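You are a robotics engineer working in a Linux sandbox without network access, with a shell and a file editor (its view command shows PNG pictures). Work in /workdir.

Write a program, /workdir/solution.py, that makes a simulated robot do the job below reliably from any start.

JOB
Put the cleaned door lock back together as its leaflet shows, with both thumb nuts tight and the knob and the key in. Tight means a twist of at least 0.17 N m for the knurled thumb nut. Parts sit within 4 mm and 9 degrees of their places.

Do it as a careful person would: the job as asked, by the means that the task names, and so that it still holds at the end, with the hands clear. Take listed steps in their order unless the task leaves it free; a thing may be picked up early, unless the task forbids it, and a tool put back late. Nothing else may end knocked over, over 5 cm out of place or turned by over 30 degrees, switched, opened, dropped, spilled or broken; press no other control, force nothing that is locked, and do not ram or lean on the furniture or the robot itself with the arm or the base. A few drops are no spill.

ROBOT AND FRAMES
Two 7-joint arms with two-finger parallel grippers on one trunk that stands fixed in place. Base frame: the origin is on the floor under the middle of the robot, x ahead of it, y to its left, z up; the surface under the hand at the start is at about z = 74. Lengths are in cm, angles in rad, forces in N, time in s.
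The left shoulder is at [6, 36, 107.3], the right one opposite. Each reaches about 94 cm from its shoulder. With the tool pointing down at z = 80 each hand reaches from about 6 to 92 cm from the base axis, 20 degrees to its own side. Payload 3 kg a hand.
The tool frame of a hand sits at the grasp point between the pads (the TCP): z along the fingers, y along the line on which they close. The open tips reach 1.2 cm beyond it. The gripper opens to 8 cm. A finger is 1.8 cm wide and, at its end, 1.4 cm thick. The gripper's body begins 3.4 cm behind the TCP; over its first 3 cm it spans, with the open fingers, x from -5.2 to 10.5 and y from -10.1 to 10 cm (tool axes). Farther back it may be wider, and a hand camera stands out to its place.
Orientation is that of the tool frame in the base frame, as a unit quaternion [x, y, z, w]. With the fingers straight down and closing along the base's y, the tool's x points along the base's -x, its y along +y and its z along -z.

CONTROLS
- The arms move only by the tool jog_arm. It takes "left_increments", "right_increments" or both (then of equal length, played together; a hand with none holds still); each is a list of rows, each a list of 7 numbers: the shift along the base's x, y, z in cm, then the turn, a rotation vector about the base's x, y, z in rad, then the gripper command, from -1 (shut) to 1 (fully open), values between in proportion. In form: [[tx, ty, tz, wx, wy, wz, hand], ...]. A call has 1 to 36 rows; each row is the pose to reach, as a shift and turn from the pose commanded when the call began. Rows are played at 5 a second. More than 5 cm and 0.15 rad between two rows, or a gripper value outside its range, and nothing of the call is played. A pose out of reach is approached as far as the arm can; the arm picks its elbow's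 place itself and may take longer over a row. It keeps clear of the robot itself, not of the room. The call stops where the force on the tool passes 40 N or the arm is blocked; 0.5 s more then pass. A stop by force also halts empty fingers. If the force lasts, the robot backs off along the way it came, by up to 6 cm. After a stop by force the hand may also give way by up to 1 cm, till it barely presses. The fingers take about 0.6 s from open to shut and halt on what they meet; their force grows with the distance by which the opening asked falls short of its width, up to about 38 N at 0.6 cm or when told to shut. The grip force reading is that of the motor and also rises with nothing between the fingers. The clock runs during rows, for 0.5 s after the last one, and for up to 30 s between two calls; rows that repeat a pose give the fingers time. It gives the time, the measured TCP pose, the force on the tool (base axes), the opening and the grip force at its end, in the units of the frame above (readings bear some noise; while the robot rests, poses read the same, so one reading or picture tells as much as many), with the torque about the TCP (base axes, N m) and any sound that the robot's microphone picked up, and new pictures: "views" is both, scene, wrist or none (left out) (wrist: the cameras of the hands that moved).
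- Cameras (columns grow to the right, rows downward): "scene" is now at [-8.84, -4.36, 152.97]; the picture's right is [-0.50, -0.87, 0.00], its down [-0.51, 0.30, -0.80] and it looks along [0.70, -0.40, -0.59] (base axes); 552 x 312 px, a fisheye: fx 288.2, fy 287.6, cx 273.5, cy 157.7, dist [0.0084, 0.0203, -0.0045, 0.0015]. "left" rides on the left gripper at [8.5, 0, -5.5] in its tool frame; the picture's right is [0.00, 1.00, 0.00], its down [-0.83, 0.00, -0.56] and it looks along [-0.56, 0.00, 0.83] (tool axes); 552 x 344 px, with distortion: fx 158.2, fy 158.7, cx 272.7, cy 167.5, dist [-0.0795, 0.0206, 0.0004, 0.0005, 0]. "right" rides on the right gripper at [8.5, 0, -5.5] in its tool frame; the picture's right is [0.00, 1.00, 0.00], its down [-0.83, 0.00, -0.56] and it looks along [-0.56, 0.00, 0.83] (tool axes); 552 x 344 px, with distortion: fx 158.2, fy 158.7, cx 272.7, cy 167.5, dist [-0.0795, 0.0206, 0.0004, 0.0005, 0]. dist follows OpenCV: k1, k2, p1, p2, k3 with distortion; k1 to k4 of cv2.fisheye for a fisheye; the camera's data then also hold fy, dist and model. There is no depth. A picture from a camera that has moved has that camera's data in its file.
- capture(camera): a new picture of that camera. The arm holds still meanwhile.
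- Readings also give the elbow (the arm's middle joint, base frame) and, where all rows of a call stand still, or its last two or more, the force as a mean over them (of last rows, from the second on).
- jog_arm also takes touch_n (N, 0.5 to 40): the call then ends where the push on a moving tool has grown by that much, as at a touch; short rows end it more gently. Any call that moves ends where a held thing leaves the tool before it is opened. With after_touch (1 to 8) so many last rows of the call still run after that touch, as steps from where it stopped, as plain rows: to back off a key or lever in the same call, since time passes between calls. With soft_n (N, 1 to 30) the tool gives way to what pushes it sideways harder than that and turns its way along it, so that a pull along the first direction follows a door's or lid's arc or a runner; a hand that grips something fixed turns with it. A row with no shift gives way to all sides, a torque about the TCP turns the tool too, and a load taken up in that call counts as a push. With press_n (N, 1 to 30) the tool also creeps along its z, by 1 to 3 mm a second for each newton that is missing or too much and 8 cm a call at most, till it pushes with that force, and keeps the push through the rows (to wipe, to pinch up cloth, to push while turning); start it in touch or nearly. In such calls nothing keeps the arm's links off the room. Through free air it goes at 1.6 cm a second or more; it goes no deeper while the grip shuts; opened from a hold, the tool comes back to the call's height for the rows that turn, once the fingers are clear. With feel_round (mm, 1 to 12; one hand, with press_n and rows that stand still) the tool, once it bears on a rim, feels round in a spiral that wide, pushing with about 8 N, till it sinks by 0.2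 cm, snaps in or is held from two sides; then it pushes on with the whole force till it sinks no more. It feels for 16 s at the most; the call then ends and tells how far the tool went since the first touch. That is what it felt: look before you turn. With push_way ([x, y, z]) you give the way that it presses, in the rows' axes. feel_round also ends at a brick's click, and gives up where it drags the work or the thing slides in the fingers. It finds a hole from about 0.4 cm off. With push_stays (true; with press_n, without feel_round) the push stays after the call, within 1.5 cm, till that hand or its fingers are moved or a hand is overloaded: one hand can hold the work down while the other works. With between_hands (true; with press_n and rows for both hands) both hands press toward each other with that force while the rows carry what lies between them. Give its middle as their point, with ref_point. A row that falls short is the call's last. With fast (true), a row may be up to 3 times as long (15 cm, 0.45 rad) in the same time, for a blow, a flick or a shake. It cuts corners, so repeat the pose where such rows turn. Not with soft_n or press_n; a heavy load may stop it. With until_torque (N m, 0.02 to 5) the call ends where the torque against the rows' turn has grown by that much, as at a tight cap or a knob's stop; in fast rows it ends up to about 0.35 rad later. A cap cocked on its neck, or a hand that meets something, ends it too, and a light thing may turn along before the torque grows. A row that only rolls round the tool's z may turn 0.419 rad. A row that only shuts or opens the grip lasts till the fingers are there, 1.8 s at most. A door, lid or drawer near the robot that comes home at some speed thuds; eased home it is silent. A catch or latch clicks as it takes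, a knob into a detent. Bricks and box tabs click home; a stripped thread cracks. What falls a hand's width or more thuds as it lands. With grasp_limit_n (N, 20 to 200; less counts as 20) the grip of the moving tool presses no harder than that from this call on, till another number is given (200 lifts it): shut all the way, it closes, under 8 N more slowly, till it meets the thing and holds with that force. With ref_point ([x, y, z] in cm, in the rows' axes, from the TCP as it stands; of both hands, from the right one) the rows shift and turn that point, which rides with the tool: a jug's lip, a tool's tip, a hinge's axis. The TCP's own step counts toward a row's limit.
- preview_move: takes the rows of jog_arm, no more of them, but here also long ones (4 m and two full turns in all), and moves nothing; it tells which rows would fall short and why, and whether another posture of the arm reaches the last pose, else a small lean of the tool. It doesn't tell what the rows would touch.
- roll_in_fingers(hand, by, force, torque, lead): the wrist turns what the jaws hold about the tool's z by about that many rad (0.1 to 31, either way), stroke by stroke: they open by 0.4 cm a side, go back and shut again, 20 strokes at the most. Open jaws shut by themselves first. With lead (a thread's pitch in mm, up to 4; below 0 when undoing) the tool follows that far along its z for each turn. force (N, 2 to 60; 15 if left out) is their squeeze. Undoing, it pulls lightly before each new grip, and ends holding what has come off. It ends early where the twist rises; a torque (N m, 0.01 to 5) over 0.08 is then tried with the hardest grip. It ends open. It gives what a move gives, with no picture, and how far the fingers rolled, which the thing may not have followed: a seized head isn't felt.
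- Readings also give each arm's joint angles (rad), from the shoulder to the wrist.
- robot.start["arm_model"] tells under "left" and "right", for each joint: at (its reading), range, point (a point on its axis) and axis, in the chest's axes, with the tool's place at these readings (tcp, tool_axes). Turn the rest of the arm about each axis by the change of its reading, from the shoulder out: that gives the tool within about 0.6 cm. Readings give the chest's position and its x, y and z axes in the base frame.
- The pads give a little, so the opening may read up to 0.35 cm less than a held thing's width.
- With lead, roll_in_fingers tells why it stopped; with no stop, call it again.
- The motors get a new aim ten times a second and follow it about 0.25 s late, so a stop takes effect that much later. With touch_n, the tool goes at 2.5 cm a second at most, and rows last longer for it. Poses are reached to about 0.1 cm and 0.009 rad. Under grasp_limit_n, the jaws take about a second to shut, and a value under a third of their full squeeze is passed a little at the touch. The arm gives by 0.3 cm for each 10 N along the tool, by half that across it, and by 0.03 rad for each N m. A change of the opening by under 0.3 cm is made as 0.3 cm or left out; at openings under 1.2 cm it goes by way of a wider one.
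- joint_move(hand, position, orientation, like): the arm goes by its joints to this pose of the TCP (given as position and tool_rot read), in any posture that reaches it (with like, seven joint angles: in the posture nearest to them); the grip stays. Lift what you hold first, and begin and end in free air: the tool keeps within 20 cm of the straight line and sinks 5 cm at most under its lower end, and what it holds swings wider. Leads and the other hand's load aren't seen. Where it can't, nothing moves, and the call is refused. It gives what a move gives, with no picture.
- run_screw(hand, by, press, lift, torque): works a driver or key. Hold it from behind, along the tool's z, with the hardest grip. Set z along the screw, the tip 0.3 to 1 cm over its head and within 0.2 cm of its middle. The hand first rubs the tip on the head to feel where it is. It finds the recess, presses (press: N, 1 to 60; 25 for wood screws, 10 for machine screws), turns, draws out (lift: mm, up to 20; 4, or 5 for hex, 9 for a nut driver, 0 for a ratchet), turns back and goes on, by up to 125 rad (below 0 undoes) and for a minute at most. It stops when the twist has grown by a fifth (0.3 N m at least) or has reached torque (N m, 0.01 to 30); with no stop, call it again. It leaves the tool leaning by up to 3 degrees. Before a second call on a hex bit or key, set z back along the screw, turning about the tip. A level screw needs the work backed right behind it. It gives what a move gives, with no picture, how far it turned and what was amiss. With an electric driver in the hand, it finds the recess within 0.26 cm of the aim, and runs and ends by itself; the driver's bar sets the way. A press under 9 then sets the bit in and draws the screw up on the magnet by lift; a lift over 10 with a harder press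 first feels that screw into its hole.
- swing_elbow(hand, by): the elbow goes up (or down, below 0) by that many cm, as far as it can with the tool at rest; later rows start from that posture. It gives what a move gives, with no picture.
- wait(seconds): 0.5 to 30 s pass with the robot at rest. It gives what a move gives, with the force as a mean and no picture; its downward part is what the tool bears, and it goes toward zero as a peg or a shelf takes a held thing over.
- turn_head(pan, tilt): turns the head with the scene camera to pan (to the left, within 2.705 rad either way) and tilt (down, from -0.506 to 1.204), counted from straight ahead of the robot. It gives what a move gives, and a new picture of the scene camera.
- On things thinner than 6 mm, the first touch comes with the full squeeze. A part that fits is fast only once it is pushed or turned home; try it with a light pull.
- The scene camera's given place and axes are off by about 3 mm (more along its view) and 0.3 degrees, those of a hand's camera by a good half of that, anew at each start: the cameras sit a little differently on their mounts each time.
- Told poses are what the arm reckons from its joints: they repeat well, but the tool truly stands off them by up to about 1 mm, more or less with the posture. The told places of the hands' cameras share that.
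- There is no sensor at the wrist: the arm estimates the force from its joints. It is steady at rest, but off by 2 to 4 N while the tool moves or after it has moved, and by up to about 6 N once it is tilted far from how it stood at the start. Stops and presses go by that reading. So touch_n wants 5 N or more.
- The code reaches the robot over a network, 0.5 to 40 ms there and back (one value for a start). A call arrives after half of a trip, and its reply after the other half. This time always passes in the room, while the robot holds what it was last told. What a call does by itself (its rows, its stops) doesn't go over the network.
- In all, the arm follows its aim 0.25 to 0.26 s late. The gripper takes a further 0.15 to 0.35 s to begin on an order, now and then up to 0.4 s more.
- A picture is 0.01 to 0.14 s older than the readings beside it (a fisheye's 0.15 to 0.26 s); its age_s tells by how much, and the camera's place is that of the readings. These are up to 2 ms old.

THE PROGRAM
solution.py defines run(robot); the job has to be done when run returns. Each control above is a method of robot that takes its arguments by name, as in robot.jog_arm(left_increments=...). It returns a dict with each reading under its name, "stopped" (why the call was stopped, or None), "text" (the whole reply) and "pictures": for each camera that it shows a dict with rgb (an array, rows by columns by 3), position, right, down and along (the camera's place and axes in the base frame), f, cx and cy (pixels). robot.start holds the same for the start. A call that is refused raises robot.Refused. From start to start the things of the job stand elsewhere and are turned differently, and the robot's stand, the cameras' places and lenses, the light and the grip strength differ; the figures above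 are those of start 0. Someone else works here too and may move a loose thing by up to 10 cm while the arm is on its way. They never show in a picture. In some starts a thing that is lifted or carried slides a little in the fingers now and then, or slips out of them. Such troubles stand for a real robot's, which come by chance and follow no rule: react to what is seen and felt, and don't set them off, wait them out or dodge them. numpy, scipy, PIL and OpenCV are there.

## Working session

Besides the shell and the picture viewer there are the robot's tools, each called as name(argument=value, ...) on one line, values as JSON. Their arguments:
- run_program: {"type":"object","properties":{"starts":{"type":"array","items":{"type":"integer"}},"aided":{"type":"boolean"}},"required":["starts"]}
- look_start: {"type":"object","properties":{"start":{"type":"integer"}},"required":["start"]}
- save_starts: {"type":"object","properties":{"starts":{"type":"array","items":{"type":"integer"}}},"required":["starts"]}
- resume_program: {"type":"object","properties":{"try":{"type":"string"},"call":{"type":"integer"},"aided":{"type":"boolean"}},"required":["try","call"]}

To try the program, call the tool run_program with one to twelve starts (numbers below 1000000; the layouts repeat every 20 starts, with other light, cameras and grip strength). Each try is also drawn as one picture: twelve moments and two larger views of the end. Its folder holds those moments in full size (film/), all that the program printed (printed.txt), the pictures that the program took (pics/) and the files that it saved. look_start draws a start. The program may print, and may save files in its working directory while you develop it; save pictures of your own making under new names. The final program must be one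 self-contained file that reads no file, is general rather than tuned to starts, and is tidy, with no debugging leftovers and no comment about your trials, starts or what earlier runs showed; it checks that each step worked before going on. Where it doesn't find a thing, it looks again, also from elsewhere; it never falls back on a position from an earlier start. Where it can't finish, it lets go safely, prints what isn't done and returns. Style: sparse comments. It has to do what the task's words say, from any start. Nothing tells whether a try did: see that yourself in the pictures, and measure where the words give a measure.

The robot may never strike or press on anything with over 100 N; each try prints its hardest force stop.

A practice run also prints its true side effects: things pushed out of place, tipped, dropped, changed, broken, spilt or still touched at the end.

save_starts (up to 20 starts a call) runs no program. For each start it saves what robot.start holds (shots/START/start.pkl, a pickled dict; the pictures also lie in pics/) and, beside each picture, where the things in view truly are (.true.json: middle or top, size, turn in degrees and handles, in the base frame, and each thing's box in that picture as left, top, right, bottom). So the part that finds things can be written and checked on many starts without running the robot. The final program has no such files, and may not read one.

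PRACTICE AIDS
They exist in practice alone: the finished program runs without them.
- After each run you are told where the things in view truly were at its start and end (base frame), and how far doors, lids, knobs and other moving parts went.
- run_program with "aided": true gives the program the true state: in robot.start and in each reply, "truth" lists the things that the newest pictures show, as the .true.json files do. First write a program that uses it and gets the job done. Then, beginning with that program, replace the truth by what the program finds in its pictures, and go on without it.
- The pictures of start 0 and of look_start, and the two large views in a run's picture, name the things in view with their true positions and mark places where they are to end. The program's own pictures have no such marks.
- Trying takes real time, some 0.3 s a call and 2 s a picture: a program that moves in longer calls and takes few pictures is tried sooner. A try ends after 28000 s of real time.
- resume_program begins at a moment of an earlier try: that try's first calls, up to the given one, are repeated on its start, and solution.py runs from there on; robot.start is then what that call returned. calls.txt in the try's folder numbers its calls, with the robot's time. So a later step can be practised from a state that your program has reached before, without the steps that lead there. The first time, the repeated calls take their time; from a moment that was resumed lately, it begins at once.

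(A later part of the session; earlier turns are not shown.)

```bash
cd /workdir && cat src/h_fitter.py
```

```text
# Doubts about a held part, in the tool's axes.
IN_FINGERS = np.array([0.03, 0.01, 0.003, 0.002, 0.004, 0.002])
ROUND_IN_FINGERS = {COVER: np.array([0.03, 0.01, 0.003, 0.004, 0.004, 0.015]),
                    KEY: np.array([0.03, 0.01, 0.003, 0.01, 0.004, 0.02]),
                    KNOB_STEM: np.array([0.02, 0.02, 0.03, 0.015, 0.01, 0.03])}
EDGEWISE = np.array([0.05, 0.01, 0.05, 0.03, 0.05, 0.04])
SLIDING = np.array([0.03, 0.01, 0.2, 0.003, 0.1, 0.003])
ALONG_TABLE = np.array([0.1, 0.1, 1e-5, 1e-5, 1e-5, 0.01])
PADS = 0.35 * Z

# Where to try a part that doesn't go in: how far ahead and aside of the hand's camera, and how many degrees turned.
TRIES = [(0, 0, 0), (0.1, 0, 0), (-0.1, 0, 0), (0, 0.09, 0), (0, -0.09, 0), (0.2, 0, 0), (-0.2, 0, 0)]
BOLT_TRIES = [(0, 0, 0), (0, 0.06, 0), (0, -0.06, 0), (0, 0.12, 0), (0, -0.12, 0),
              (0.15, 0.03, 0), (-0.15, -0.03, 0), (0, 0.18, 0), (0, -0.18, 0)]
FELT_TRIES = [(0, 0, 0), (0, 0, 0), (0, 0, 1.2), (0, 0, -1.2)]
KNOB_TURNS = [(0, 0, by) for by in (0, 7, -7, 16, -16, 30, -30, 46, -46, 0)]
KEY_TAPS = [(0, 0, by) for by in (4, -4, -8, 8, 12, -12, 0)] + sorted(
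    ((0.13 * i, 0.12 * j, 0) for i in range(-3, 4) for j in range(-2, 3) if 0 < abs(i) + abs(j) < 4),
    key=lambda tap: np.hypot(tap[0], 1.6 * tap[1]))
FELT_IN = (COVER, KEY, KNOB)

# The studs' lead in mm, the turn in rad that takes a nut down, and one that shows that it hasn't caught.
LEAD, THREAD, SPINNING = 1.0, 35, 60


def plumb(tool):
    """The tool's axes, in its own frame, pitched so that z points down."""
    return turn(Y * np.arctan2(-tool[2, 0], -tool[2, 2]))


class Fitter(Worker):
    """Puts the parts in. gripped is the held part's pose in the tool frame, and in_hand the same as last seen."""

    def __init__(self, robot):
        super().__init__(robot)
        self.planner = Planner(self.scene, self.right, self.left)
        self.gripped = self.lifted = None

    @property
    def edgewise(self):
        """Whether the key is held across its bow, about which it can swing."""
        return self.held.shape is KEY and abs(self.gripped[1, 0]) > 0.7

    def grip(self, move):
        self.use(move.arm)
        arm, part, grip = move.arm, move.part, move.grip
        self.travel(move.pose @ grip.tool @ frame(-2.2 * Z), move.opening)
        play = ALONG_TABLE / (10 if part.shape is SPRING else 1)
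        pose, support = fit(part.shape, move.pose, [arm.look()], play, others=self.scene.blockers(part))
        part.sure = False
        if support < 0.12 or part.apart(pose, move.pose) > 0.5:
            raise Trouble(f"the {part.name} isn't where it was")
        tool = pose @ grip.tool
        arm.settle(tool @ frame(-2.2 * Z), 0.08)
        bias = np.clip((arm.aim - arm.pose)[:3, 3], -0.15, 0.15) * [1, 1, 0]
        way = [shifted(tool @ frame(-back * Z), bias) for back in (1.8, 1.5, 1.2, 0.95, 0.75, 0.55, 0.4, 0.25, 0.12, 0)]
        arm.follow(way, touch_n=7)
        if np.abs((inv(tool) @ arm.pose)[:3, 3]).max() > 0.35:
            raise Trouble(f"the fingers didn't get down to the {part.name}")
        arm.set_opening(0)
        if not -0.45 < arm.width - grip.width < 0.3 or arm.width < 0.2:
            raise Trouble(f"the grip on the {part.name} failed")
        self.gripped = self.in_hand = frame((inv(arm.pose) @ tool)[:3, 3] * [1, 0, 1]) @ inv(grip.holding)

    def step(self, tool, step, force=7):
        """Takes the held part straight to a pose of the tool, or to a touch on the way; tells whether it touched."""
        stop = self.arm.move(tool, step, touch_n=force)
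        if self.arm.width < 0.2 or "left the tool" in (stop or ""):
            raise Trouble(f"the {self.held.name} slipped out")
        return bool(stop)

    def lift(self, part):
        self.held, part.rolled = part, 0.0
        sunk = -self.scene.heights(part).gap(apply(part.pose, part.shape.skin), 0.3)
        if self.step(shifted(self.arm.aim, Z * max(1.6, sunk + 0.3)), 0.3, 15):
            raise Trouble(f"the {part.name} is caught")
        self.lifted = self.arm.aim
        self.check_hold()

    def erect(self):
        hanging, way = self.planner.raising(self.in_hand, self.scene.heights(self.held))
        if way is None:
            raise Trouble("there is no room to raise the key")
        self.travel(way[0])
        stop = self.arm.follow(way)
        self.gripped = self.in_hand = hanging
        if stop or self.step(shifted(way[-1], 3 * Z), 1, 15):
            raise Trouble("the key can't be raised")
        self.lifted = self.arm.aim
        self.check_hold()

    def in_fingers(self, view, shape, guess, play=None, reaches=(3, 2, 1.5, 1.5)):
        """Fits the held part, or a piece of it, in a view; returns its pose in the tool frame and the support."""
        tool = view.tool
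        if play is None:
            play = EDGEWISE if self.edgewise else ROUND_IN_FINGERS.get(shape, IN_FINGERS)
        whole = [] if shape is self.held.shape else [(self.held.shape, tool @ guess)]
        axes, pinched = tool[:3, :3] @ plumb(tool), apply(inv(guess), PADS)
        pose, support = fit(shape, tool @ guess, [view], play, axes, whole, reaches, pinched)
        return inv(tool) @ pose, support

    def turned(self, degrees):
        return twisted(self.gripped, np.r_[0, 0, 0, rad(degrees)], PADS)

    def check_hold(self, over_lock=False):
        """Finds the held part in a new picture, which it returns.

        Thin parts are hard to make out against the dark lock, and the spring's coils would pass for a slide.
        """
        part, shape, view = self.held, self.held.shape, self.arm.look()
        if (shape is KNOB or self.edgewise) and not over_lock:
            self.square_up(view)
        guesses = [self.turned(Z * yaw) for yaw in ((0, 2, -2, 4, -4) if shape is COVER else (0,))]
        if shape in BOLTS:
            guesses += [shifted(self.gripped, along * X) for along in (-0.24, -0.12, 0.12)]
        self.in_hand, support = max((self.in_fingers(view, shape, guess) for guess in guesses), key=SCORE)
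        if shape is SPRING:
            return view
        slides = [shifted(self.gripped, down * plumb(view.tool)[:, 2]) for down in (0, 0.5)]
        slides += [self.turned(Y * pitch) for pitch in (10, -10, 22, -22)]
        fits = [self.in_fingers(view, shape, slide, SLIDING, (6, 4, 3, 2, 1.5, 1.5)) for slide in slides]
        pinched = apply(inv(self.gripped), PADS)
        downward = [found for found in fits if apply(found[0], pinched)[2] > PADS[2] - 0.15]
        slid, better = max(downward, key=SCORE, default=(None, 0))
        margin = 0.22 if part.tall and over_lock else 0.12
        if better > max(support, 0.23) + margin and part.apart(slid, self.gripped) > 0.35:
            pivot = np.linalg.norm(twist_between(self.gripped, slid)[3:])
            self.gripped = self.in_hand = slid
            if pivot > rad(16) or shape is NUT:
                raise Trouble(f"the {part.name} has slid in the fingers")
        elif max(support, better) < 0.18:
            raise Trouble(f"the {part.name} is not in the fingers as it was taken")
        return view

    def square_up(self, view):
        """Finds the lean and heading of a part that is held by a round head, which may turn in the fingers."""
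        stem, headings, least, lead = (KEY, [0], 0.3, 0) if self.edgewise else (KNOB_STEM, (0, 22, -22, 45), 0.5, 0.14)
        guesses = [self.turned((roll, pitch, 0)) @ frame(axes=turn(Z * rad(heading)))
                   for roll in (0, 3, -3, 6, -6, 9, -9) for pitch in (0, 6, -6, 12, -12) for heading in headings]
        fits = [self.in_fingers(view, stem, guess, reaches=(2.5, 1.5, 1.5)) for guess in guesses]
        pose, support = max(fits, key=lambda found: found[1] - 0.1 * self.held.apart(found[0], self.gripped))
        if support >= max(least, fits[0][1] + lead):
            self.gripped = pose

    def check_case(self, view):
        """Follows the case in a view past the held part."""
        scene, part = self.scene, self.held
        others = scene.things(part)[1:] + [(part.shape, view.tool @ self.in_hand)]
        lock, support = fit(CASE, scene.lock, [view], ALONG_TABLE / 5, others=others, reaches=(2.5, 1.5, 1.5))
        if support < 0.3 and part.shape is not COVER:
            lock, support = fit(CASE, scene.lock, [view], LEVEL, others=others, reaches=(8, 5, 3, 2, 1.5))
        if support > 0.25:
            scene.move_lock(lock)
        elif part.shape is not COVER:
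            self.case_lost = True
            raise Trouble("the case isn't where it was")

    def face_spindle(self, knob):
        """Looks against bare wood which way the held knob's square spindle faces; tells whether two views agree."""
        arm, place, planned, sightings = self.arm, self.scene.place(knob), self.in_hand, []
        yaw = np.arctan2(*-(place @ inv(planned))[1::-1, 0])
        for tool in itertools.islice(self.planner.displays(knob, planned, arm, yaw), 5):
            self.travel(tool)
            view = self.check_hold()
            seen = spindle_heading(view, view.tool @ self.in_hand)
            if seen is None:
                return False
            seen = inv(view.tool) @ seen
            off = min((rotvec(inv(seen) @ knob.nearest(other, seen))[2] for other in sightings), key=abs, default=1)
            if abs(off) < rad(4):
                break
            sightings.append(seen)
        else:
            return False

        def cost(in_hand):
            tool = place @ inv(in_hand)
            clear = self.scene.heights(knob).room(tool, arm.width + 1, 0.1) > 0 and self.planner.reaches(arm, tool)
            return np.linalg.norm(rotvec(in_hand @ inv(planned))) - 2 * clear

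        self.gripped = self.in_hand = min((seen @ frame(axes=turn(Z * off / 2)) @ way for way in knob.alike), key=cost)
        return True

    def insert(self, part, in_lock):
        """Sets the held part in at its place in the lock or in its holder."""
        arm, shape = self.arm, part.shape
        depth = 0.35 + (part.entry - part.place[2, 3] if in_lock else HOLDERS.high[2] - part.stand[2, 3])
        seat, leeway = {NUT: (0.37, 0.85), SPRING: (-0.12, 0.42)}.get(shape, (-0.12, 0.9 if part.tall else 0.35))

        def tool_at(height, ahead=0, aside=0, yaw=0, along=0):
            place = self.scene.place(part) if in_lock else part.stand
            tool = place @ frame((along, 0, height), turn(Z * rad(yaw))) @ inv(self.in_hand)
            return shifted(tool, unit(np.cross(tool[:3, 1], -Z)) * ahead + tool[:3, 1] * aside)

        def aim():
            view = self.check_hold(over_lock=True)
            if in_lock:
                self.check_case(view)

        tries = FELT_TRIES if shape in FELT_IN else BOLT_TRIES if shape in BOLTS else TRIES
        short = -0.45 * (shape is SPRING)
        for attempt, offset in enumerate(tries):
            if attempt and part.tall:
                self.travel(self.lifted)
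                self.check_hold()
            faced = shape is KNOB and in_lock and self.face_spindle(part)
            if not attempt or part.tall:
                self.travel(tool_at(max(depth + 0.7, 3.2), along=short))
                aim()
                self.step(tool_at(depth, along=short), 0.3)
            aim()
            arm.settle(tool_at(depth, *offset, along=short))
            above = arm.aim
            if shape is SPRING:
                # With one end brought against the case's wall, the other is clear of the latch.
                arm.follow([shifted(above, self.scene.lock[:3, 0] * (along - short))
                            for along in (-0.2, 0, 0.15, 0.28, 0.28, 0.15, 0.07)])
            if self.lower(part, tool_at(seat)[2, 3], leeway - seat):
                if faced:
                    # The follower turns with the spindle, so this sets both square.
                    back = Z * twist_between(arm.aim, tool_at(seat))[5]
                    arm.move(twisted(arm.aim, np.r_[0, 0, 0, back], (arm.pose @ self.in_hand)[:3, 3]))
                return
            if shape is SPRING:
                self.step(shifted(arm.aim, 2.5 * Z), 0.4, 20)
                break
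            self.step(shifted(arm.aim, Z * (above - arm.aim)[2, 3]), 0.4, 20)
        raise Trouble(f"the {part.name} doesn't go in")

    def lower(self, part, floor, leeway):
        """Lowers the tool toward a height, feeling for the way past edges; tells whether it came within leeway."""
        arm = self.arm
        for _ in range(4):
            self.step(shifted(arm.aim, Z * (floor - arm.aim[2, 3])), 0.09, 9)
            if arm.pose[2, 3] < floor + leeway:
                if part.shape is COVER:
                    self.rock(floor - 0.2)
                return True
            if self.edgewise:
                sank = self.work_in(KEY_TAPS)
            else:
                sank = part.shape is KNOB and self.work_in(KNOB_TURNS) or part.shape in FELT_IN and self.feel_in()
            if not sank:
                break
        return False

    def feel_in(self):
        """Rubs the held part round on what it bears on; tells whether it sank."""
        arm, level = self.arm, self.arm.pose[2, 3]
        arm.follow([arm.aim] * 2, press_n=8, feel_round=6, push_way=[0, 0, -1])
        arm.commanded = arm.told
        return arm.pose[2, 3] < level - 0.15

    def work_in(self, tries):
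        """If the held part's tip stands on the rim of its hole, turns it or taps round; tells whether it sank."""
        arm, heights = self.arm, self.scene.heights(self.held)
        start, tip = arm.aim, (arm.pose @ self.in_hand)[:3, 3]
        if not 1.3 < tip[2] < 2.9 or np.linalg.norm((tip - self.scene.place(self.held)[:3, 3])[:2]) > 1:
            return False
        for ahead, aside, by in tries:
            tool = twisted(start, np.r_[start[:3, :2] @ (-ahead, aside) - 0.3 * Z, Z * rad(by)], tip)
            if heights.room(tool, arm.width, 0.1) > 0:
                if ahead or aside:
                    arm.follow([shifted(pose, 0.7 * Z) for pose in (arm.aim, arm.aim, tool, tool)])
                arm.move(tool, 0.25)
                if arm.pose[2, 3] < start[2, 3] - 0.15:
                    return True
        return False

    def rock(self, floor):
        """Presses the cover down and turns it a little each way, so that no corner stays on the rim."""
        arm = self.arm
        phases = np.linspace(0, 3 * np.pi, 25)[1:]
        twists = np.c_[0.12 * np.sin(2 * phases), 0.12 * np.sin(3 * phases),
                       (floor - arm.aim[2, 3]) * ramp(phases, -1, np.pi), np.outer(rad(1.5) * np.sin(phases), Z)]
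        arm.follow([twisted(arm.aim, twist, self.scene.lock[:3, 3]) for twist in twists])

    def set_down(self, goal):
        tool = goal @ inv(self.in_hand)
        self.travel(shifted(tool, 1.2 * Z))
        self.step(tool, 0.1, 6)

    def let_go(self, part, slack):
        arm = self.arm
        part.pose, self.held = arm.pose @ self.in_hand, None
        arm.set_opening(max(1.5, arm.width + 0.1 + 2 * slack))
        arm.move(arm.aim @ frame(-2.5 * Z), step=0.5, rest=0)

    def tighten(self, nut):
        """Runs the nut down its stud till it resists for good, and turns it tight; tells whether it is."""
        self.held, resisted = None, False
        for _ in range(10):
            stop, rolled = self.arm.roll(by=30, torque=0.25 if nut.rolled < 0.85 * THREAD else 0.15, lead=LEAD)
            nut.rolled += rolled
            if stop and "torque" not in stop or nut.rolled > SPINNING and rolled > 11:
                return False
            if stop and resisted and rolled < 0.4 or nut.rolled > 1.3 * THREAD and rolled < 11:
                return self.bear_down(nut)
            resisted = bool(stop)
        return False

    def bear_down(self, nut, stroke=1.3):
        """Turns the nut on with the fingertips pressed on its top, which twists it harder than the jaws can.

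        Tells whether it did so with the nut down on the cover.
        """
        arm = self.arm
        arm.move(shifted(arm.aim, 2.2 * Z), 0.5)
        under = frame(np.r_[arm.pose[:2, 3], nut.place[2, 3]])
        under, _ = fit(NUT, under, [arm.look()], ALONG_TABLE, others=self.scene.blockers(nut))
        back = turn(Z * min(0, arm.limits[6, 1] - 0.2 - stroke - arm.joints[6]))
        top = frame(apply(under, Z * (NUT.high[2] + TIPS)), aligning(arm.aim[:3, 2], -Z) @ arm.aim[:3, :3] @ back)
        arm.set_opening(1.3)
        arm.settle(shifted(top, 0.8 * Z))
        done = not arm.move(shifted(arm.aim, -1.9 * Z), 0.25) and arm.pose[2, 3] < top[2, 3] + 0.2 and arm.force[2] > 14
        done = done and not arm.move(arm.aim @ frame(axes=turn(Z * stroke)))
        arm.move(shifted(arm.aim, Z * (top[2, 3] + 0.8 - arm.aim[2, 3])), 0.5, rest=0)
        self.in_hand = inv(arm.pose) @ under
        return done

    def verify(self, part):
        """Looks whether the part sits in its place, and how the others do; in doubt, again from other sides."""
        scene, views, taken, amiss = self.scene, [], [], [part]
        shut = part.shape is COVER or scene.named("cover").fitted
        others = [other for other in scene.parts if other.fitted and other is not part and (other.tall or not shut)]
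        for _ in range(2):
            centre = apply(scene.place(amiss[0]), amiss[0].shape.centre)
            views += self.look_round(centre, apply(scene.lock, CASE.corners), taken)
            self.case_lost = not scene.follow_lock(views)
            if not self.case_lost:
                amiss = [one for one in (*others, part)
                         if not scene.check_seat(one, views) and (one.tall or one is part)]
            if not amiss:
                break
        for one in amiss:
            one.fitted = one.fitted and one is part
        return part not in amiss

    def draw_latch(self, look):
        """Slides the latch out to its place if it lies so far in that the spring has no room behind it."""
        scene, arm, latch = self.scene, self.right, self.scene.named("latch")
        if look:
            self.verify(latch)
        move = (inv(scene.place(latch)) @ latch.pose)[0, 3] > 0.17 and self.planner.fetching(latch, [], True)
        if move and move.goal is None:
            latch.pose = scene.place(latch)
            self.grip(move)
            arm.settle(shifted(arm.aim, (latch.pose - arm.pose @ self.in_hand)[:3, 3] * [1, 1, 0]))
            self.let_go(latch, 0.22)
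            self.verify(latch)

    def carry_out(self, move):
        part = move.part
        off = np.abs(move.pose - self.scene.place(part))[:3, 3]
        on_stud = 0 < part.rolled < SPINNING and np.all(off < [0.4, 0.4, 0.9])
        self.grip(move)
        part.astray = move.goal is None
        if not on_stud:
            self.lift(part)
        if move.goal is None:
            if part.shape is KEY and self.edgewise:
                self.erect()
            if not on_stud:
                self.insert(part, True)
            fast = part.shape is not NUT or self.tighten(part)
            self.let_go(part, 0.22 + 0.6 * (part.entry > 2.3))
            part.fitted = self.verify(part) and fast
        elif move.goal is part.stand:
            self.insert(part, False)
            self.let_go(part, 0.8)
        else:
            self.set_down(move.goal)
            self.let_go(part, 0.5)

    def put_back(self, part):
        part.pose = self.arm.pose @ self.in_hand
        if part.tall and part.pose[2, 2] > 0.5:
            with trying():
                self.insert(part, False)
                return self.let_go(part, 0.8)
        if self.arm.width > 0.2:
            self.set_down(self.planner.putting_down(part, self.in_hand, self.arm))
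            self.let_go(part, 0.6)

    def recover(self):
        """Lays down what the hand still holds, and gets the hand clear."""
        arm, part = self.arm, self.held
        for _ in range(2):
            if self.held is not None:
                arm.set_opening(0)
            if self.held is not None and arm.width > 0.2:
                with trying():
                    self.put_back(part)
        if self.held is not None:
            pose = arm.pose @ self.in_hand
            if arm.width > 0.2:
                arm.move(shifted(arm.aim, -Z * (pose[2, 3] + 2)), 0.3, touch_n=6)
            part.pose, part.astray, self.held = shifted(pose, Z * (RIM * part.tall - pose[2, 3])), True, None
        if arm.aim[2, 3] < TALLEST or arm.opening == 0:
            arm.set_opening(max(arm.opening, arm.width + 0.6 * (arm.width > 0.2)))
            arm.move(arm.aim @ frame(-2.5 * Z), step=0.5)
        if arm.cramped:
            with trying():
                self.unfold()

    def advance(self, part):
        """Does the next thing that brings a part nearer to its place."""
        if not self.right.calibrated:
            self.begin()
        if self.case_lost:
            self.survey()
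        for other in self.scene.loose:
            if not other.sure and (other.astray or other is part):
                self.find(other)
        if part.astray and part.shape is not NUT and self.scene.sits(part, part.pose):
            part.fitted = True
            return
        if part.shape is SPRING:
            self.draw_latch(look=part.astray)
        move = self.planner.next_move(part)
        if not move.part.sure:
            return self.find(move.part)
        try:
            self.carry_out(move)
        except Trouble:
            self.planner.distrust(move)
            raise

    def install(self, part):
        for _ in range(14):
            try:
                self.advance(part)
            except (Trouble, ValueError) as trouble:
                print(trouble)
                part.sure = False
                self.recover()
            if part.fitted:
                return
        raise Trouble(f"giving up on the {part.name}")

    def withdraw(self):
        for _ in range(2):
            with trying():
                return self.park(self.arm)


def run(robot):
    fitter = Fitter(robot)
    scene = fitter.scene
    with trying():
        for _ in range(len(scene.parts) + 2):
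            if scene.loose:
                fitter.install(scene.loose[0])
    fitter.withdraw()
    print(f"Not done: {', '.join(part.name for part in scene.loose)}." if scene.loose else "The lock is together.")
```

```bash
cd /workdir && cat src/g_worker.py
```

```text
# The ways to where the hands wait, in the base frame. The left one's keeps its elbow off the wall.
PARKING = {"left": [(48, 33, 112), (33, 34, 120)], "right": [(40, -52, 105)]}


class Worker:
    """Moves one arm at a time about the scene, and looks with it, while the other waits aside."""

    def __init__(self, robot):
        self.scene, self.right, self.left = Scene(), Arm(robot, "right"), Arm(robot, "left")
        self.arm, self.held, self.in_hand, self.case_lost = self.right, None, None, False
        self.tallest = TALLEST
        self.rows = itertools.cycle([(-19, -6, 7), (-22, -2, 12), (-14, -2, 10)])

    def begin(self):
        for arm in (self.left, self.right):
            self.rise(arm)
        self.park(self.left)
        for spot in ((-5, 0, 31), (-5, -14, 31), (-5, 14, 31), (5, 0, 28), (-14, 0, 28)):
            self.arm.swing_to(camera_at(np.array(spot), 0, rad(15)))
            view = self.arm.look()
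            fits = [fit(CASE, guess, [view], LEVEL, reaches=(5, 4, 3, 2, 1.5)) for guess in case_guesses(view, 45, 8)]
            lock, support = max(fits, key=SCORE, default=(HOME, 0))
            if support > 0.28:
                self.right.origin = self.left.origin = self.right.origin @ lock
                return self.calibrate()
        raise Trouble("the lock case is not to be seen")

    def rise(self, arm):
        arm.move(shifted(arm.aim, Z * max(0, 20 - arm.aim[2, 3])), step=4.5)

    def unfold(self):
        """Swings an arm that has run out of reach up and away by its joints, along the clearest way."""
        arm, heights, ways = self.arm, self.scene.heights(), []
        for x, y, z in itertools.product((0, -8, 8), (0, -8, 8, 16), (18, 26)):
            goal = shifted(arm.pose, (x, y, z - arm.pose[2, 3]))
            joints = arm.posture(goal)
            if joints is not None:
                gaps = [heights.room(tool, arm.width, 0.3) for tool in arm.sweep(joints, 30)]
                ways.append((goal, np.minimum(gaps, 1).sum() - 0.01 * np.hypot(x, y)))
        if ways:
            arm.swing_to(max(ways, key=SCORE)[0])

    def park(self, arm):
        self.rise(arm)
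        for spot in PARKING[arm.side]:
            arm.swing_to(inv(arm.origin) @ frame(spot, tool_axes(0)))

    def use(self, arm):
        if arm is not self.arm:
            self.park(self.arm)
            self.arm = arm
            for spot in PARKING[arm.side][-2::-1]:
                arm.swing_to(inv(arm.origin) @ frame(spot, tool_axes(0)))
            arm.swing_to(camera_at(np.array([0, -6, 28]), rad(90)))
        if not arm.calibrated:
            self.calibrate()

    def calibrate(self):
        """Finds the camera's seat and the lock's place from views all round, and its height by a touch on the rim."""
        arm, lock, views = self.arm, self.scene.lock, []
        for bearing, yaw in ((-50, -45), (10, 20), (50, 90), (130, 90), (180, 180), (240, 225)):
            pose = lock @ camera_at(Z * 14.3 - turn(Z * rad(bearing)) @ X * 6.5, rad(yaw))
            if arm.posture(pose) is not None and self.scene.heights().room(pose, 8, 0.8) > 0:
                self.travel(pose, 8)
                views.append(arm.look())
        if arm is self.right:
            calibrate(arm, views, lock, [])
            above = frame((0, CASE.low[1] + 0.2, RIM + 2.2), tool_axes(rad(90)))
            self.travel(above, 0)
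            arm.move(shifted(above, -2 * Z), step=0.1, touch_n=5)
            arm.origin = shifted(arm.origin, Z * (arm.pose[2, 3] - RIM - TIPS - 0.03))
            self.left.origin = arm.origin
        if calibrate(arm, views, lock, self.scene.things()[1:]) < 0.3:
            raise Trouble("the case doesn't look as it should")
        arm.calibrated = True

    def room(self, heights, tool):
        gap = heights.room(tool, self.arm.opening, 0.5)
        if self.held is None:
            return min(gap, tool[2, 3] - self.tallest - 0.3)
        points = apply(tool @ self.in_hand, self.held.shape.skin)
        return min(gap, heights.gap(points, 0.6) - 0.08 * self.held.shape.radius, points[:, 2].min() - 1.5)

    def travel(self, goal, opening=None):
        """Goes up, across and down, clear of everything; an empty hand takes the new opening once it is up."""
        arm, heights, step = self.arm, self.scene.heights(self.held), 4.5 if self.held is None else 2.5
        if self.held is None:
            arm.straighten(self.tallest)
        way = arm.way_to(goal, 0.8 * step)
        cruise = max(pose[2, 3] + 1.2 - self.room(heights, pose) for pose in way)
        way = [shifted(pose, Z * max(0, cruise - pose[2, 3])) for pose in way]
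        stop = arm.move(way[0], step, rest=0) if way[0][2, 3] > arm.aim[2, 3] + 0.5 else None
        arm.opening = arm.opening if opening is None else opening
        way = [arm.aim] + way[1:] + [way[-1]]
        stop = stop or arm.follow([pose for a, b in zip(way, way[1:]) for pose in arm.line_to(b, step, a)])
        if not stop and way[-1][2, 3] > goal[2, 3] + 0.01:
            stop = arm.move(goal, 0.5, touch_n=8) if goal[2, 3] < self.tallest else arm.move(goal, step)
        if stop:
            raise Trouble(f"the {arm.side} arm was stopped on its way: {stop}")
        arm.take_stock()

    def viewpoint(self, centre, whole, taken):
        """A pose, with its bearing, that shows the centre and if may be the whole, and isn't at a bearing taken."""
        def pose_at(bearing, yaw, radius):
            height = max(self.tallest + 7.3, 2 * whole[:, 2].max())
            return camera_at(np.r_[centre[:2], height] - turn(Z * bearing) @ X * radius, yaw)

        def cost(option):
            bearing, yaw, radius = option
            crowding = sum(max(0, rad(80) - wrapped(bearing - other)) for other in taken)
            cut_off = max(0, ((centre - whole) @ turn(Z * yaw)[:, 0]).max() - radius * np.cos(bearing - yaw) - 2.8)
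            effort = wrapped(yaw - facing) + 1.5 * self.arm.strain(pose_at(*option))
            return 4 * crowding + 0.6 * cut_off + effort - 0.1 * wrapped(bearing - yaw) + 0.4 * abs(radius - 8.5)

        heights, facing = self.scene.heights(), np.arctan2(*-self.arm.aim[1::-1, 0])
        options = [(yaw + aside, yaw, radius) for yaw in rad(np.arange(0, 360, 30))
                   for aside in rad([-80, -55, -30, 0, 30, 55, 80]) for radius in (8.5, 5, 12)]
        for option in sorted(options, key=cost):
            pose = pose_at(*option)
            if heights.room(pose, 8, 0.6) > 0 and self.arm.posture(pose) is not None:
                return pose, option[0]
        raise Trouble("there is nowhere to look from")

    def look_round(self, centre, whole, taken):
        views = []
        for _ in range(3):
            pose, bearing = self.viewpoint(centre, whole, taken)
            self.travel(pose, 8)
            views.append(self.arm.look())
            taken.append(bearing)
        return views

    def survey(self, sought=None):
        """Looks the whole table over, each time from other spots, and finds the case and the loose parts anew."""
        self.use(self.right)
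        scene, views = self.scene, []
        for y, way in zip(next(self.rows), (1, -1, 1)):
            if y > 0:
                scene.map_surroundings(views)
            for x in (-22 * way, 0, 22 * way):
                for back, yaw in itertools.product((0, 4, 8), (90, 120, 60, 150, 30)):
                    pose = camera_at(np.array([x - np.sign(x) * back, y, 22]), rad(yaw), rad(10))
                    if scene.heights().room(pose, 8, 0.8) > 0.5 and self.arm.posture(pose) is not None:
                        self.travel(pose, 8)
                        views.append(self.arm.look())
                        break
        scene.map_surroundings(views)
        central = sorted(views, key=lambda view: np.linalg.norm(view.eye - scene.lock[:3, 3]))[:3]
        self.case_lost = False
        scene.follow_lock(central)
        missing = [part for part in scene.loose
                   if (scene.gone(part, views) if part.sure else part is sought or not part.astray)]
        scene.survey(views, missing, sought)

    def find(self, part):
        """Makes sure from near by how a loose part lies, and that nothing round it has been moved."""
        scene, self.tallest = self.scene, TALLEST + RIM * (part.tall and part.astray)
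        self.use(self.right)
        if part.pose is None:
            self.survey(part)
        for attempt in range(6):
            spot, whole, taken = part.centre, apply(part.pose, part.shape.corners), []
            views = self.look_round(spot, whole, taken)
            pose, merit = scene.inspect(part, views, part.astray)
            if merit < part.least + 0.05 and (part.astray or merit > 0.35):
                views += self.look_round(spot, whole, taken)
                pose, merit = max((scene.inspect(part, views, astray) for astray in (False, True)), key=SCORE)
            if merit < part.least - 0.08 * part.astray:
                part.not_at = part.not_at[-2:] + [spot]
                self.survey(part)
                if part.astray and (attempt == 3 or attempt == 1 and part.merit < part.least + 0.1):
                    part.pose = scene.lock @ frame(Z * RIM if part.tall else Z * RIM / 2 - part.shape.centre)
                continue
            part.pose, part.merit = pose, merit
            part.sure = np.linalg.norm((part.centre - spot)[:2]) < 3
            if attempt == 0 and any(other.merit > other.least and scene.gone(other, views) for other in scene.loose):
                self.survey(part)
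            if part.sure:
                part.not_at, self.tallest = [], TALLEST
                return
        raise Trouble(f"the {part.name} is not to be found")
```

```bash
cd /workdir && (timeout 250 python dev/t_open.py 033 2>&1 | tail -5); ls -la tmp/o.png; cat dev/lib.py | head -60
```

```text
-rw-r--r-- 1 agent agent 1854307 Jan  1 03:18 tmp/o.png
import glob,os
_d=os.path.dirname(os.path.abspath(__file__))
for _f in sorted(glob.glob(_d+'/../src/*.py')): exec(compile(open(_f).read(),_f,'exec'))
import pickle
def load(f): return pickle.load(open(f,'rb'))
def save(f,im): cv2.imwrite(f,np.ascontiguousarray(im[...,::-1]) if im.ndim==3 else im)
def up(im,k): return cv2.resize(im,None,fx=k,fy=k,interpolation=cv2.INTER_CUBIC)
def sheet(ims,per):
    h=max(i.shape[0] for i in ims); w=max(i.shape[1] for i in ims)
    ims=[np.pad(i,((0,h-i.shape[0]),(0,w-i.shape[1]),(0,0))) for i in ims]; ims+=[ims[0]*0]*(-len(ims)%per)
    return np.vstack([np.hstack(ims[i:i+per]) for i in range(0,len(ims),per)])
np.set_printoptions(precision=3,suppress=True,linewidth=160)
class FakeArm:
    def __init__(s,side='right'): s.mount=np.eye(4); s.offset=np.eye(4); s.sharpening=0.; s.side=side; s.origin=np.eye(4)
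def view_of(rec,arm):
    arm.told=rec['pose'] if 'pose' in rec else frame(rec['p'],rec['R']); arm.width=rec['w']
    v=View(rec['pic'],arm); v.truth=rec.get('truth'); return v
def overlay(v,items,half=(45,35),k=4,others=(),at=None):
    """items: [(shape,pose)]"""
    m=np.round(v.project(apply(items[0][1],items[0][0].centre) if at is None else at)); m=np.clip(m,0,[551,343])
    im=up(cv2.getRectSubPix(v.rgb,(2*half[0],2*half[1]),(m[0]+.5,m[1]+.5)),k); im=(255*(im/255.)**.75).astype(np.uint8)
    for (shape,pose),c in zip(items,[(255,0,0),(0,255,255),(255,0,255),(0,255,0)]*5):
        pts,_=v.outline(shape,pose,[o for o in list(others)+list(items) if o[1] is not pose])
        for p in v.project(apply(pose,pts))[::2]:
            cv2.circle(im,tuple(np.int32(((p-m-.5+np.array(half))*k-.5+k/2-k/2)*16)),9,c,-1,cv2.LINE_AA,4)
    return im
def show(pose):
    z=pose[:3,2]; return f"{pose[:3,3]} yaw {np.degrees(np.arctan2(pose[1,0],pose[0,0])):.1f} tilt {np.degrees(angle(z,Z)):.1f}"
def bright(im): return (255*(im/255.)**.75).astype(np.uint8)
```

```bash
cd /workdir && sed -n 300,400p runs/033_start225/calls.txt | awk '{printf "%s:%s:%s  ", $1,$2,$4} END{print ""}'; sed -n 200,300p runs/033_start225/calls.txt | awk '{printf "%s:%s:%s  ", $1,$2,$4} END{print ""}'; ls runs/033_start225/pics | tr '\n' ' ' | sed 's/_right.json//g; s/[0-9]*_right.png//g' | cut -c1-1500; cat src/e_parts.py
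```

```text
300:515.2:capture  301:517.5:jog_arm  302:517.5:capture  303:519.7:jog_arm  304:519.8:capture  305:521.7:jog_arm  306:521.7:capture  307:523.8:jog_arm  308:527.5:jog_arm  309:528.6:jog_arm  310:528.6:capture  311:553.6:jog_arm  312:554.7:jog_arm  313:554.7:capture  314:555.5:jog_arm  315:557.3:jog_arm  316:558.2:jog_arm  317:558.2:capture  318:559.0:jog_arm  319:560.8:jog_arm  320:561.7:jog_arm  321:561.7:capture  322:563.6:jog_arm  323:566.8:jog_arm  324:567.7:jog_arm  325:567.7:capture  326:568.5:jog_arm  327:570.1:jog_arm  328:571.0:jog_arm  329:571.0:capture  330:571.8:jog_arm  331:573.8:jog_arm  332:574.7:jog_arm  333:574.7:capture  334:591.1:jog_arm  335:592.4:jog_arm  336:593.3:jog_arm  337:593.3:capture  338:594.2:jog_arm  339:596.7:jog_arm  340:597.6:jog_arm  341:597.7:capture  342:598.5:jog_arm  343:600.2:jog_arm  344:601.1:jog_arm  345:601.2:capture  346:603.1:jog_arm  347:607.0:jog_arm  348:607.9:jog_arm  349:607.9:capture  350:610.6:jog_arm  351:610.6:capture  352:611.5:jog_arm  353:613.3:jog_arm  354:614.2:jog_arm  355:614.3:capture  356:630.4:jog_arm  357:631.5:jog_arm  358:632.4:jog_arm  359:632.4:capture  360:633.3:jog_arm  361:635.2:jog_arm  362:636.1:jog_arm  363:636.1:capture  364:637.0:jog_arm  365:638.2:joint_move  366:640.0:jog_arm  367:640.9:jog_arm  368:640.9:capture  369:642.9:jog_arm  370:645.8:jog_arm  371:646.7:jog_arm  372:646.7:capture  373:647.6:jog_arm  374:649.1:jog_arm  375:650.0:jog_arm  376:650.0:capture  377:650.9:jog_arm  378:652.8:jog_arm  379:653.7:jog_arm  380:653.7:capture  381:670.1:jog_arm  382:671.4:jog_arm  383:672.3:jog_arm  384:672.3:capture  385:673.2:jog_arm  386:675.7:jog_arm  387:676.6:jog_arm  388:676.7:capture  389:677.5:jog_arm  390:679.0:jog_arm  391:679.9:jog_arm  392:680.0:capture  393:681.8:jog_arm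  394:685.9:jog_arm  395:686.9:jog_arm  396:686.9:capture  397:689.7:jog_arm  398:689.8:capture  399:690.6:jog_arm  400:692.3:jog_arm  
200:350.9:jog_arm  201:351.6:jog_arm  202:352.9:jog_arm  203:352.9:capture  204:354.8:jog_arm  205:354.8:capture  206:356.0:jog_arm  207:361.3:jog_arm  208:362.7:jog_arm  209:365.0:jog_arm  210:366.7:jog_arm  211:367.6:jog_arm  212:369.2:jog_arm  213:369.2:capture  214:371.4:jog_arm  215:371.5:capture  216:374.3:jog_arm  217:374.3:capture  218:379.2:jog_arm  219:379.2:capture  220:380.3:jog_arm  221:381.6:joint_move  222:384.8:jog_arm  223:385.7:jog_arm  224:385.7:capture  225:386.6:jog_arm  226:387.4:joint_move  227:391.1:jog_arm  228:392.1:jog_arm  229:392.1:capture  230:394.6:jog_arm  231:395.4:joint_move  232:398.0:jog_arm  233:401.5:jog_arm  234:401.5:capture  235:402.4:jog_arm  236:405.0:jog_arm  237:406.3:jog_arm  238:407.4:jog_arm  239:409.1:jog_arm  240:410.2:jog_arm  241:413.3:jog_arm  242:413.3:capture  243:414.2:jog_arm  244:417.6:jog_arm  245:418.5:jog_arm  246:418.6:capture  247:419.5:jog_arm  248:420.3:joint_move  249:422.2:jog_arm  250:423.2:jog_arm  251:423.2:capture  252:425.1:jog_arm  253:426.4:joint_move  254:429.6:jog_arm  255:429.6:capture  256:430.5:jog_arm  257:433.6:jog_arm  258:434.5:jog_arm  259:434.6:capture  260:435.5:jog_arm  261:437.8:joint_move  262:440.0:jog_arm  263:440.9:jog_arm  264:440.9:capture  265:450.8:jog_arm  266:450.8:capture  267:451.6:jog_arm  268:453.7:joint_move  269:455.9:jog_arm  270:455.9:capture  271:458.1:jog_arm  272:458.2:capture  273:459.0:jog_arm  274:460.2:joint_move  275:462.4:jog_arm  276:462.4:capture  277:464.8:jog_arm  278:464.8:capture  279:467.2:jog_arm  280:467.2:capture  281:495.1:jog_arm  282:496.0:jog_arm  283:496.0:capture  284:496.8:jog_arm  285:498.6:jog_arm  286:499.5:jog_arm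  287:499.5:capture  288:500.3:jog_arm  289:501.9:jog_arm  290:502.8:jog_arm  291:502.8:capture  292:504.8:jog_arm  293:508.9:jog_arm  294:508.9:capture  295:511.3:jog_arm  296:511.3:capture  297:513.6:jog_arm  298:513.6:capture  299:515.2:jog_arm  300:515.2:capture  
000_left.json 000_left.png 000  000_scene.json 000_scene.png 008  012  018  020  023  025  028  038  040  042  047  050  052  055  057  060  063  065  067  071  077  089  091  093  097  103  107  109  117  121  136  138  140  142  147  149  154  159  163  166  173  175  178  180  182  184  187  193  196  198  206  208  210  212  214  219  224  230  235  237  246  248  250  253  258  263  269  277  281  287  291  295  300  303  307  309  313  315  317  321  325  329  332  334  336  338  340  342  345  349  353  357  361  365  369  373  378  382  386  390  392  396  401  405  410  414  418  422  427  431  435  439  441  445  450  454  458  462  466  470  475  479  483  487  489  493  498  502  507  511  515  519  523  528  532  536  538  542  546  550  554  559  563  567  571  575  579  583  585  591  595  599  604  608  612  616  621  625  629  633  635  639  643  647  651  656  660  664  


GRIP = [("tool", float, (4, 4)), ("holding", float, (4, 4)), ("width", float), ("cost", float)]


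def spins(axis, count, about=(0, 0, 0)):
    return [twisted(HOME, np.r_[0, 0, 0, axis * 2 * np.pi * i / count], np.array(about)) for i in range(count)]


def grips_at(points, closings, approaches, widths, depths, costs, aside=0.0, askew=np.eye(3)):
    """Ways to hold a part: the tool's pose in the part's frame as it comes and as it holds, the width and a cost.

    depths tell how far the points lie beyond the TCP; askew is a turn of the tool that shutting the jaws takes out.
    """
    grips = np.recarray(len(closings), GRIP)
    axes = np.stack([np.cross(closings, approaches), closings, approaches], -1)
    offsets = np.outer(aside, X) - np.outer(depths, Z)
    for poses, turned in ((grips.holding, axes), (grips.tool, axes @ askew)):
        poses[:] = HOME
        poses[:, :3, :3], poses[:, :3, 3] = turned, points + (turned @ offsets[..., None])[..., 0]
    grips.width, grips.cost = widths, costs
    return grips


def from_above(point, closing, width, depth, pitches=(0,), turns=2, cost=0.0):
    closings = np.repeat([spin[:3, :3] @ closing for spin in spins(Z, turns)], len(pitches), 0)
    pitches = np.tile(rad(pitches), turns)
    approaches = Rotation.from_rotvec(closings * pitches[:, None]).apply(-Z)
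    return grips_at(point, closings, approaches, width, depth, cost + 4 * np.abs(pitches))


def pinches(points, closings, width, cost=0.0):
    return [(np.array(point, float), closing, width, cost) for point in points for closing in closings]


def around(axis, start):
    return [turn(axis * rad(by)) @ start for by in range(0, 180, 10)]


class Part:
    """A loose part. place is where it belongs and entry the height of its underside when it starts to go in.

    grips are fit for putting it in, and holds are lines through it at whose ends it may be pinched to move it about.
    alike are the turns that leave it the same, stand is a pose that the board offers it, and least is the merit
    that a sighting of it must have.
    """

    def __init__(self, name, shape, material, place, entry, grips, holds=(), alike=(HOME,), stand=None, least=0.68):
        self.name, self.shape, self.material, self.place, self.entry = name, shape, material, frame(place), entry
        self.grips, self.holds, self.alike = np.hstack(grips).view(np.recarray), holds, alike
        self.stand = None if stand is None else frame(stand)
        self.tall, self.least = bool(shape.high[2] > 3), least
        self.pose, self.merit, self.not_at, self.rolled = None, 0.0, [], 0.0
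        self.sure = self.astray = self.fitted = False

    def carrying(self, rng, count=40000):
        """Many grips from above on the part as it lies, some shallow, off the middle or askew."""
        points, closings, widths, costs = (np.array(column) for column in zip(*self.holds))
        up = self.pose[2, :3]
        odds = np.maximum(0.8 - np.abs(closings @ up), 1e-6) ** 2
        chosen = rng.choice(len(odds), count, p=odds / odds.sum())
        closings = closings[chosen] * rng.choice([-1, 1], (count, 1))
        pitches = rng.uniform(-1, 1, (count, 1)) * rng.choice([0.2, 0.95], (count, 1))
        steepest = unit(closings * (closings @ up)[:, None] - up + 1e-9)
        approaches = Rotation.from_rotvec(closings * pitches).apply(steepest)
        depths = rng.uniform(0.3, 1.05, count)
        aside, roll, yaw = (rng.uniform(-1, 1, (count, 3)) * (rng.random((count, 3)) < 0.5) * [0.6, 0.4, 0.25]).T
        costs = (costs[chosen] + 2 * np.maximum(0, depths - 0.6) + 6 * np.maximum(0, depths - 0.9)
                 + 2 * np.abs(aside) + 4 * np.abs(roll) + 5 * np.abs(yaw))
        askew = Rotation.from_rotvec(np.outer(roll, X) + np.outer(yaw, Z)).as_matrix()
        return grips_at(points[chosen], closings, approaches, widths[chosen], depths, costs, aside, askew)

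    def allows(self, grip, opening):
        """Whether the hand keeps clear of the part, both open and, but for the pads, shut."""
        for tool, width in ((grip.tool, opening - 0.25), (grip.holding, grip.width + 0.24)):
            points, boxes = apply(inv(tool), self.shape.skin)[:, None], hand_boxes(width)
            if np.any(np.all((points > boxes[:, 0]) & (points < boxes[:, 1]), 2)):
                return False
        return True

    @property
    def centre(self):
        return apply(self.pose, self.shape.centre)

    def on_stand(self, pose):
        return (self.stand is not None and np.linalg.norm((pose - self.stand)[:3, 3]) < 0.6
                and self.nearest(pose, self.stand)[:3, :3].trace() > 2.9)

    def righted(self, pose):
        return max((pose @ turned for turned in self.alike), key=lambda other: round(other[2, 2], 3))

    def nearest(self, pose, to):
        """Of the poses that look like this one, that which is least turned from another."""
        return max((pose @ turned for turned in self.alike), key=lambda other: np.sum(other[:3, :3] * to[:3, :3]))

    def apart(self, a, b):
        probes = self.shape.probes[0][:16] + self.shape.centre
        return np.linalg.norm(apply(self.nearest(a, b), probes) - apply(b, probes), axis=1).max()


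def lock_parts():
    """The parts, in the leaflet's order."""
    # The dead bolt's head is aimed best into its notch with the camera outside the case.
    dead_bolt = dict(
        grips=[from_above((-4.95, 0, 0.85), way, 2.56, 0.6, turns=1, cost=cost) for way, cost in ((Y, 0), (-Y, 2))],
        holds=pinches([(x, 0, z) for x in (-4.8, -3.8, -2.8) for z in (0.5, 1.1)], [Y], 2.56)
        + pinches([(-1, 0, 0.2), (0.3, 0, 0.2)], [Y], 2.2, 1)
        + pinches([(-3.85, y, 1.15) for y in (-0.7, 0, 0.7)], [X], 3.3, 1)
        + pinches([(-3.4, y, 0.77) for y in (-0.7, 0, 0.7)], [Z], 1.55, 1))
    lever = dict(
        grips=[from_above(point, closing, width, depth, cost=cost + extra)
               for point, closing, width, cost in (((-1.2, 0, 0.17), Y, 2.56, 0), ((0, 0, 0.17), X, 5.76, 1))
               for depth, extra in ((0.95, 0), (1.1, 0.7))],
        holds=pinches([(-2, 0, 0.22), (-1.2, 0, 0.22), (-0.2, 0, 0.22), (-1.2, 0, 0.13)], [Y], 2.56)
        + pinches([(0, 0, 0.22), (0, 0, 0.13)], [X], 5.76, 0.5),
        alike=spins(X, 2, LEVER.centre))
    latch = dict(
        grips=[from_above((0.1, 0, 0.7), Y, 0.8, 0.85)],
        holds=pinches([(x, 0, z) for x in (-2, -0.7, 0.5) for z in (0.35, 0.7)], [Y], 0.8)
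        + pinches([(-4.2, 0, 0.5), (-4.2, 0, 1.1)], [Y], 1.76, 1.5)
        + pinches([(2.3, 0, 0.45)], [Y], 4.04, 1)
        + pinches([(4.07, y, z) for y in (-1.6, 1.6) for z in (0.3, 0.55)], [X], 4.61, 1)
        + pinches([(-0.8, 0, 0.53)], [Z], 1.07, 1))
    follower = dict(
        grips=[from_above((0, 0, 1.32), Y, 1.64, 0.93, turns=24)],
        holds=pinches([(0, 0, 0.25), (0, 0, 0.8), (0, 0, 1.32)], around(Z, X), 1.64)
        + 4 * pinches([(0, 0, 0.7)], [Y], 2.7, 0.5)
        + 2 * pinches([(x, y, 0.79) for x in (-0.35, 0.35) for y in (-0.35, 0.35)], [Z], 1.58, 0.5),
        alike=spins(Z, 2))
    spring = dict(
        grips=[from_above((-0.3, 0, 0.6), Y, 1.16, 0.9)],
        holds=pinches([(x, 0, 0.6) for x in (-0.8, 0, 0.8)], around(X, Y), 1.16)
        + 5 * pinches([(0, 0, 0.6)], [X], 3.0, 1.5),
        alike=[a @ b for a in spins(X, 72, SPRING.centre) for b in spins(Z, 2)], least=0.5)
    # The cover hangs level only if the jaws shut about along the line from its boss to its middle.
    balanced = [(np.array([*HUB, 0.9]), turn(Z * rad(45 + by)) @ X, 2.78, abs(by) / 10) for by in (0, 10, -10, 20, -20)]
    cover = dict(
        grips=[from_above(point, closing, width, 0.66, cost=cost) for point, closing, width, cost in balanced],
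        holds=balanced)
    nut = dict(
        grips=[from_above((0, 0, 0.87), Y, 2.38, 0.6, turns=24)],
        holds=pinches([(0, 0, 0.75), (0, 0, 1.0)], around(Z, X), 2.38)
        + pinches([(x, y, 0.65) for x, y in ((0, 0), (0.5, 0), (-0.5, 0), (0, 0.5), (0, -0.5))], [Z], 1.3, 1),
        alike=spins(Z, 24))
    key = dict(
        grips=[from_above(BOW, Y, 0.44, 0.35, (0, 12, -12))],
        holds=3 * pinches([BOW], [X], 2.4) + 3 * pinches([BOW], [Y], 0.44)
        + pinches([BOW], around(Y, X)[2:5] + around(Y, X)[-4:-1], 2.4, 1)
        + pinches([(0, 0, 3.4), (0, 0, 2.3)], around(Z, X)[::3], 0.56, 1)
        + pinches([(0, 0, 3.4)], [Z], 6.8, 2))
    # At the higher slants the knob's ball hides its spindle from the hand's camera.
    knob = dict(
        grips=[from_above((0, 0, 4.95), Y, 4.4, 0.34, [slant], 24, cost=2.5 * (slant > 12))
               for slant in (0, 12, -12, 24, -24, 36, -36, 48, -48, 60, -60)],
        holds=pinches([(0, 0, 4.95)], around(Z, X), 4.4), alike=spins(Z, 4), least=0.6)
    return [Part("dead bolt", DEAD_BOLT, "blue", (-3.67, -1.57, SEAT), RIM, **dead_bolt),
            Part("brass lever", LEVER, "brass", (-1.28, -1.6, 0.8), 1.75, stand=(*BRASS_REST, 1), **lever),
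            Part("copper lever", LEVER, "copper", (-1.28, -1.6, 1.17), 1.75, stand=(*COPPER_REST, 1), **lever),
            Part("latch", LATCH, "brass", (-2.54, 2.4, SEAT), RIM, **latch),
            Part("follower", FOLLOWER, "brass", (*HUB, SEAT), 1.25, **follower),
            Part("spring", SPRING, "steel", (5.5, 2.4, SEAT), 1.25, **spring),
            Part("cover", COVER, "black", (0, 0, 2.08), STUD_TOP, stand=(*COVER_REST, 1), **cover),
            Part("first nut", NUT, "steel", (*STUDS[0], 2.36), STUD_TOP, **nut),
            Part("second nut", NUT, "steel", (*STUDS[1], 2.36), STUD_TOP, **nut),
            Part("key", KEY, "steel", (*KEYHOLE, SEAT), 2.35, stand=(*KEY_HOLDER, 0), **key),
            Part("knob", KNOB, "brass", (*HUB, 0.85), 3.4, stand=(*KNOB_HOLDER, 0.3), **knob)]
```

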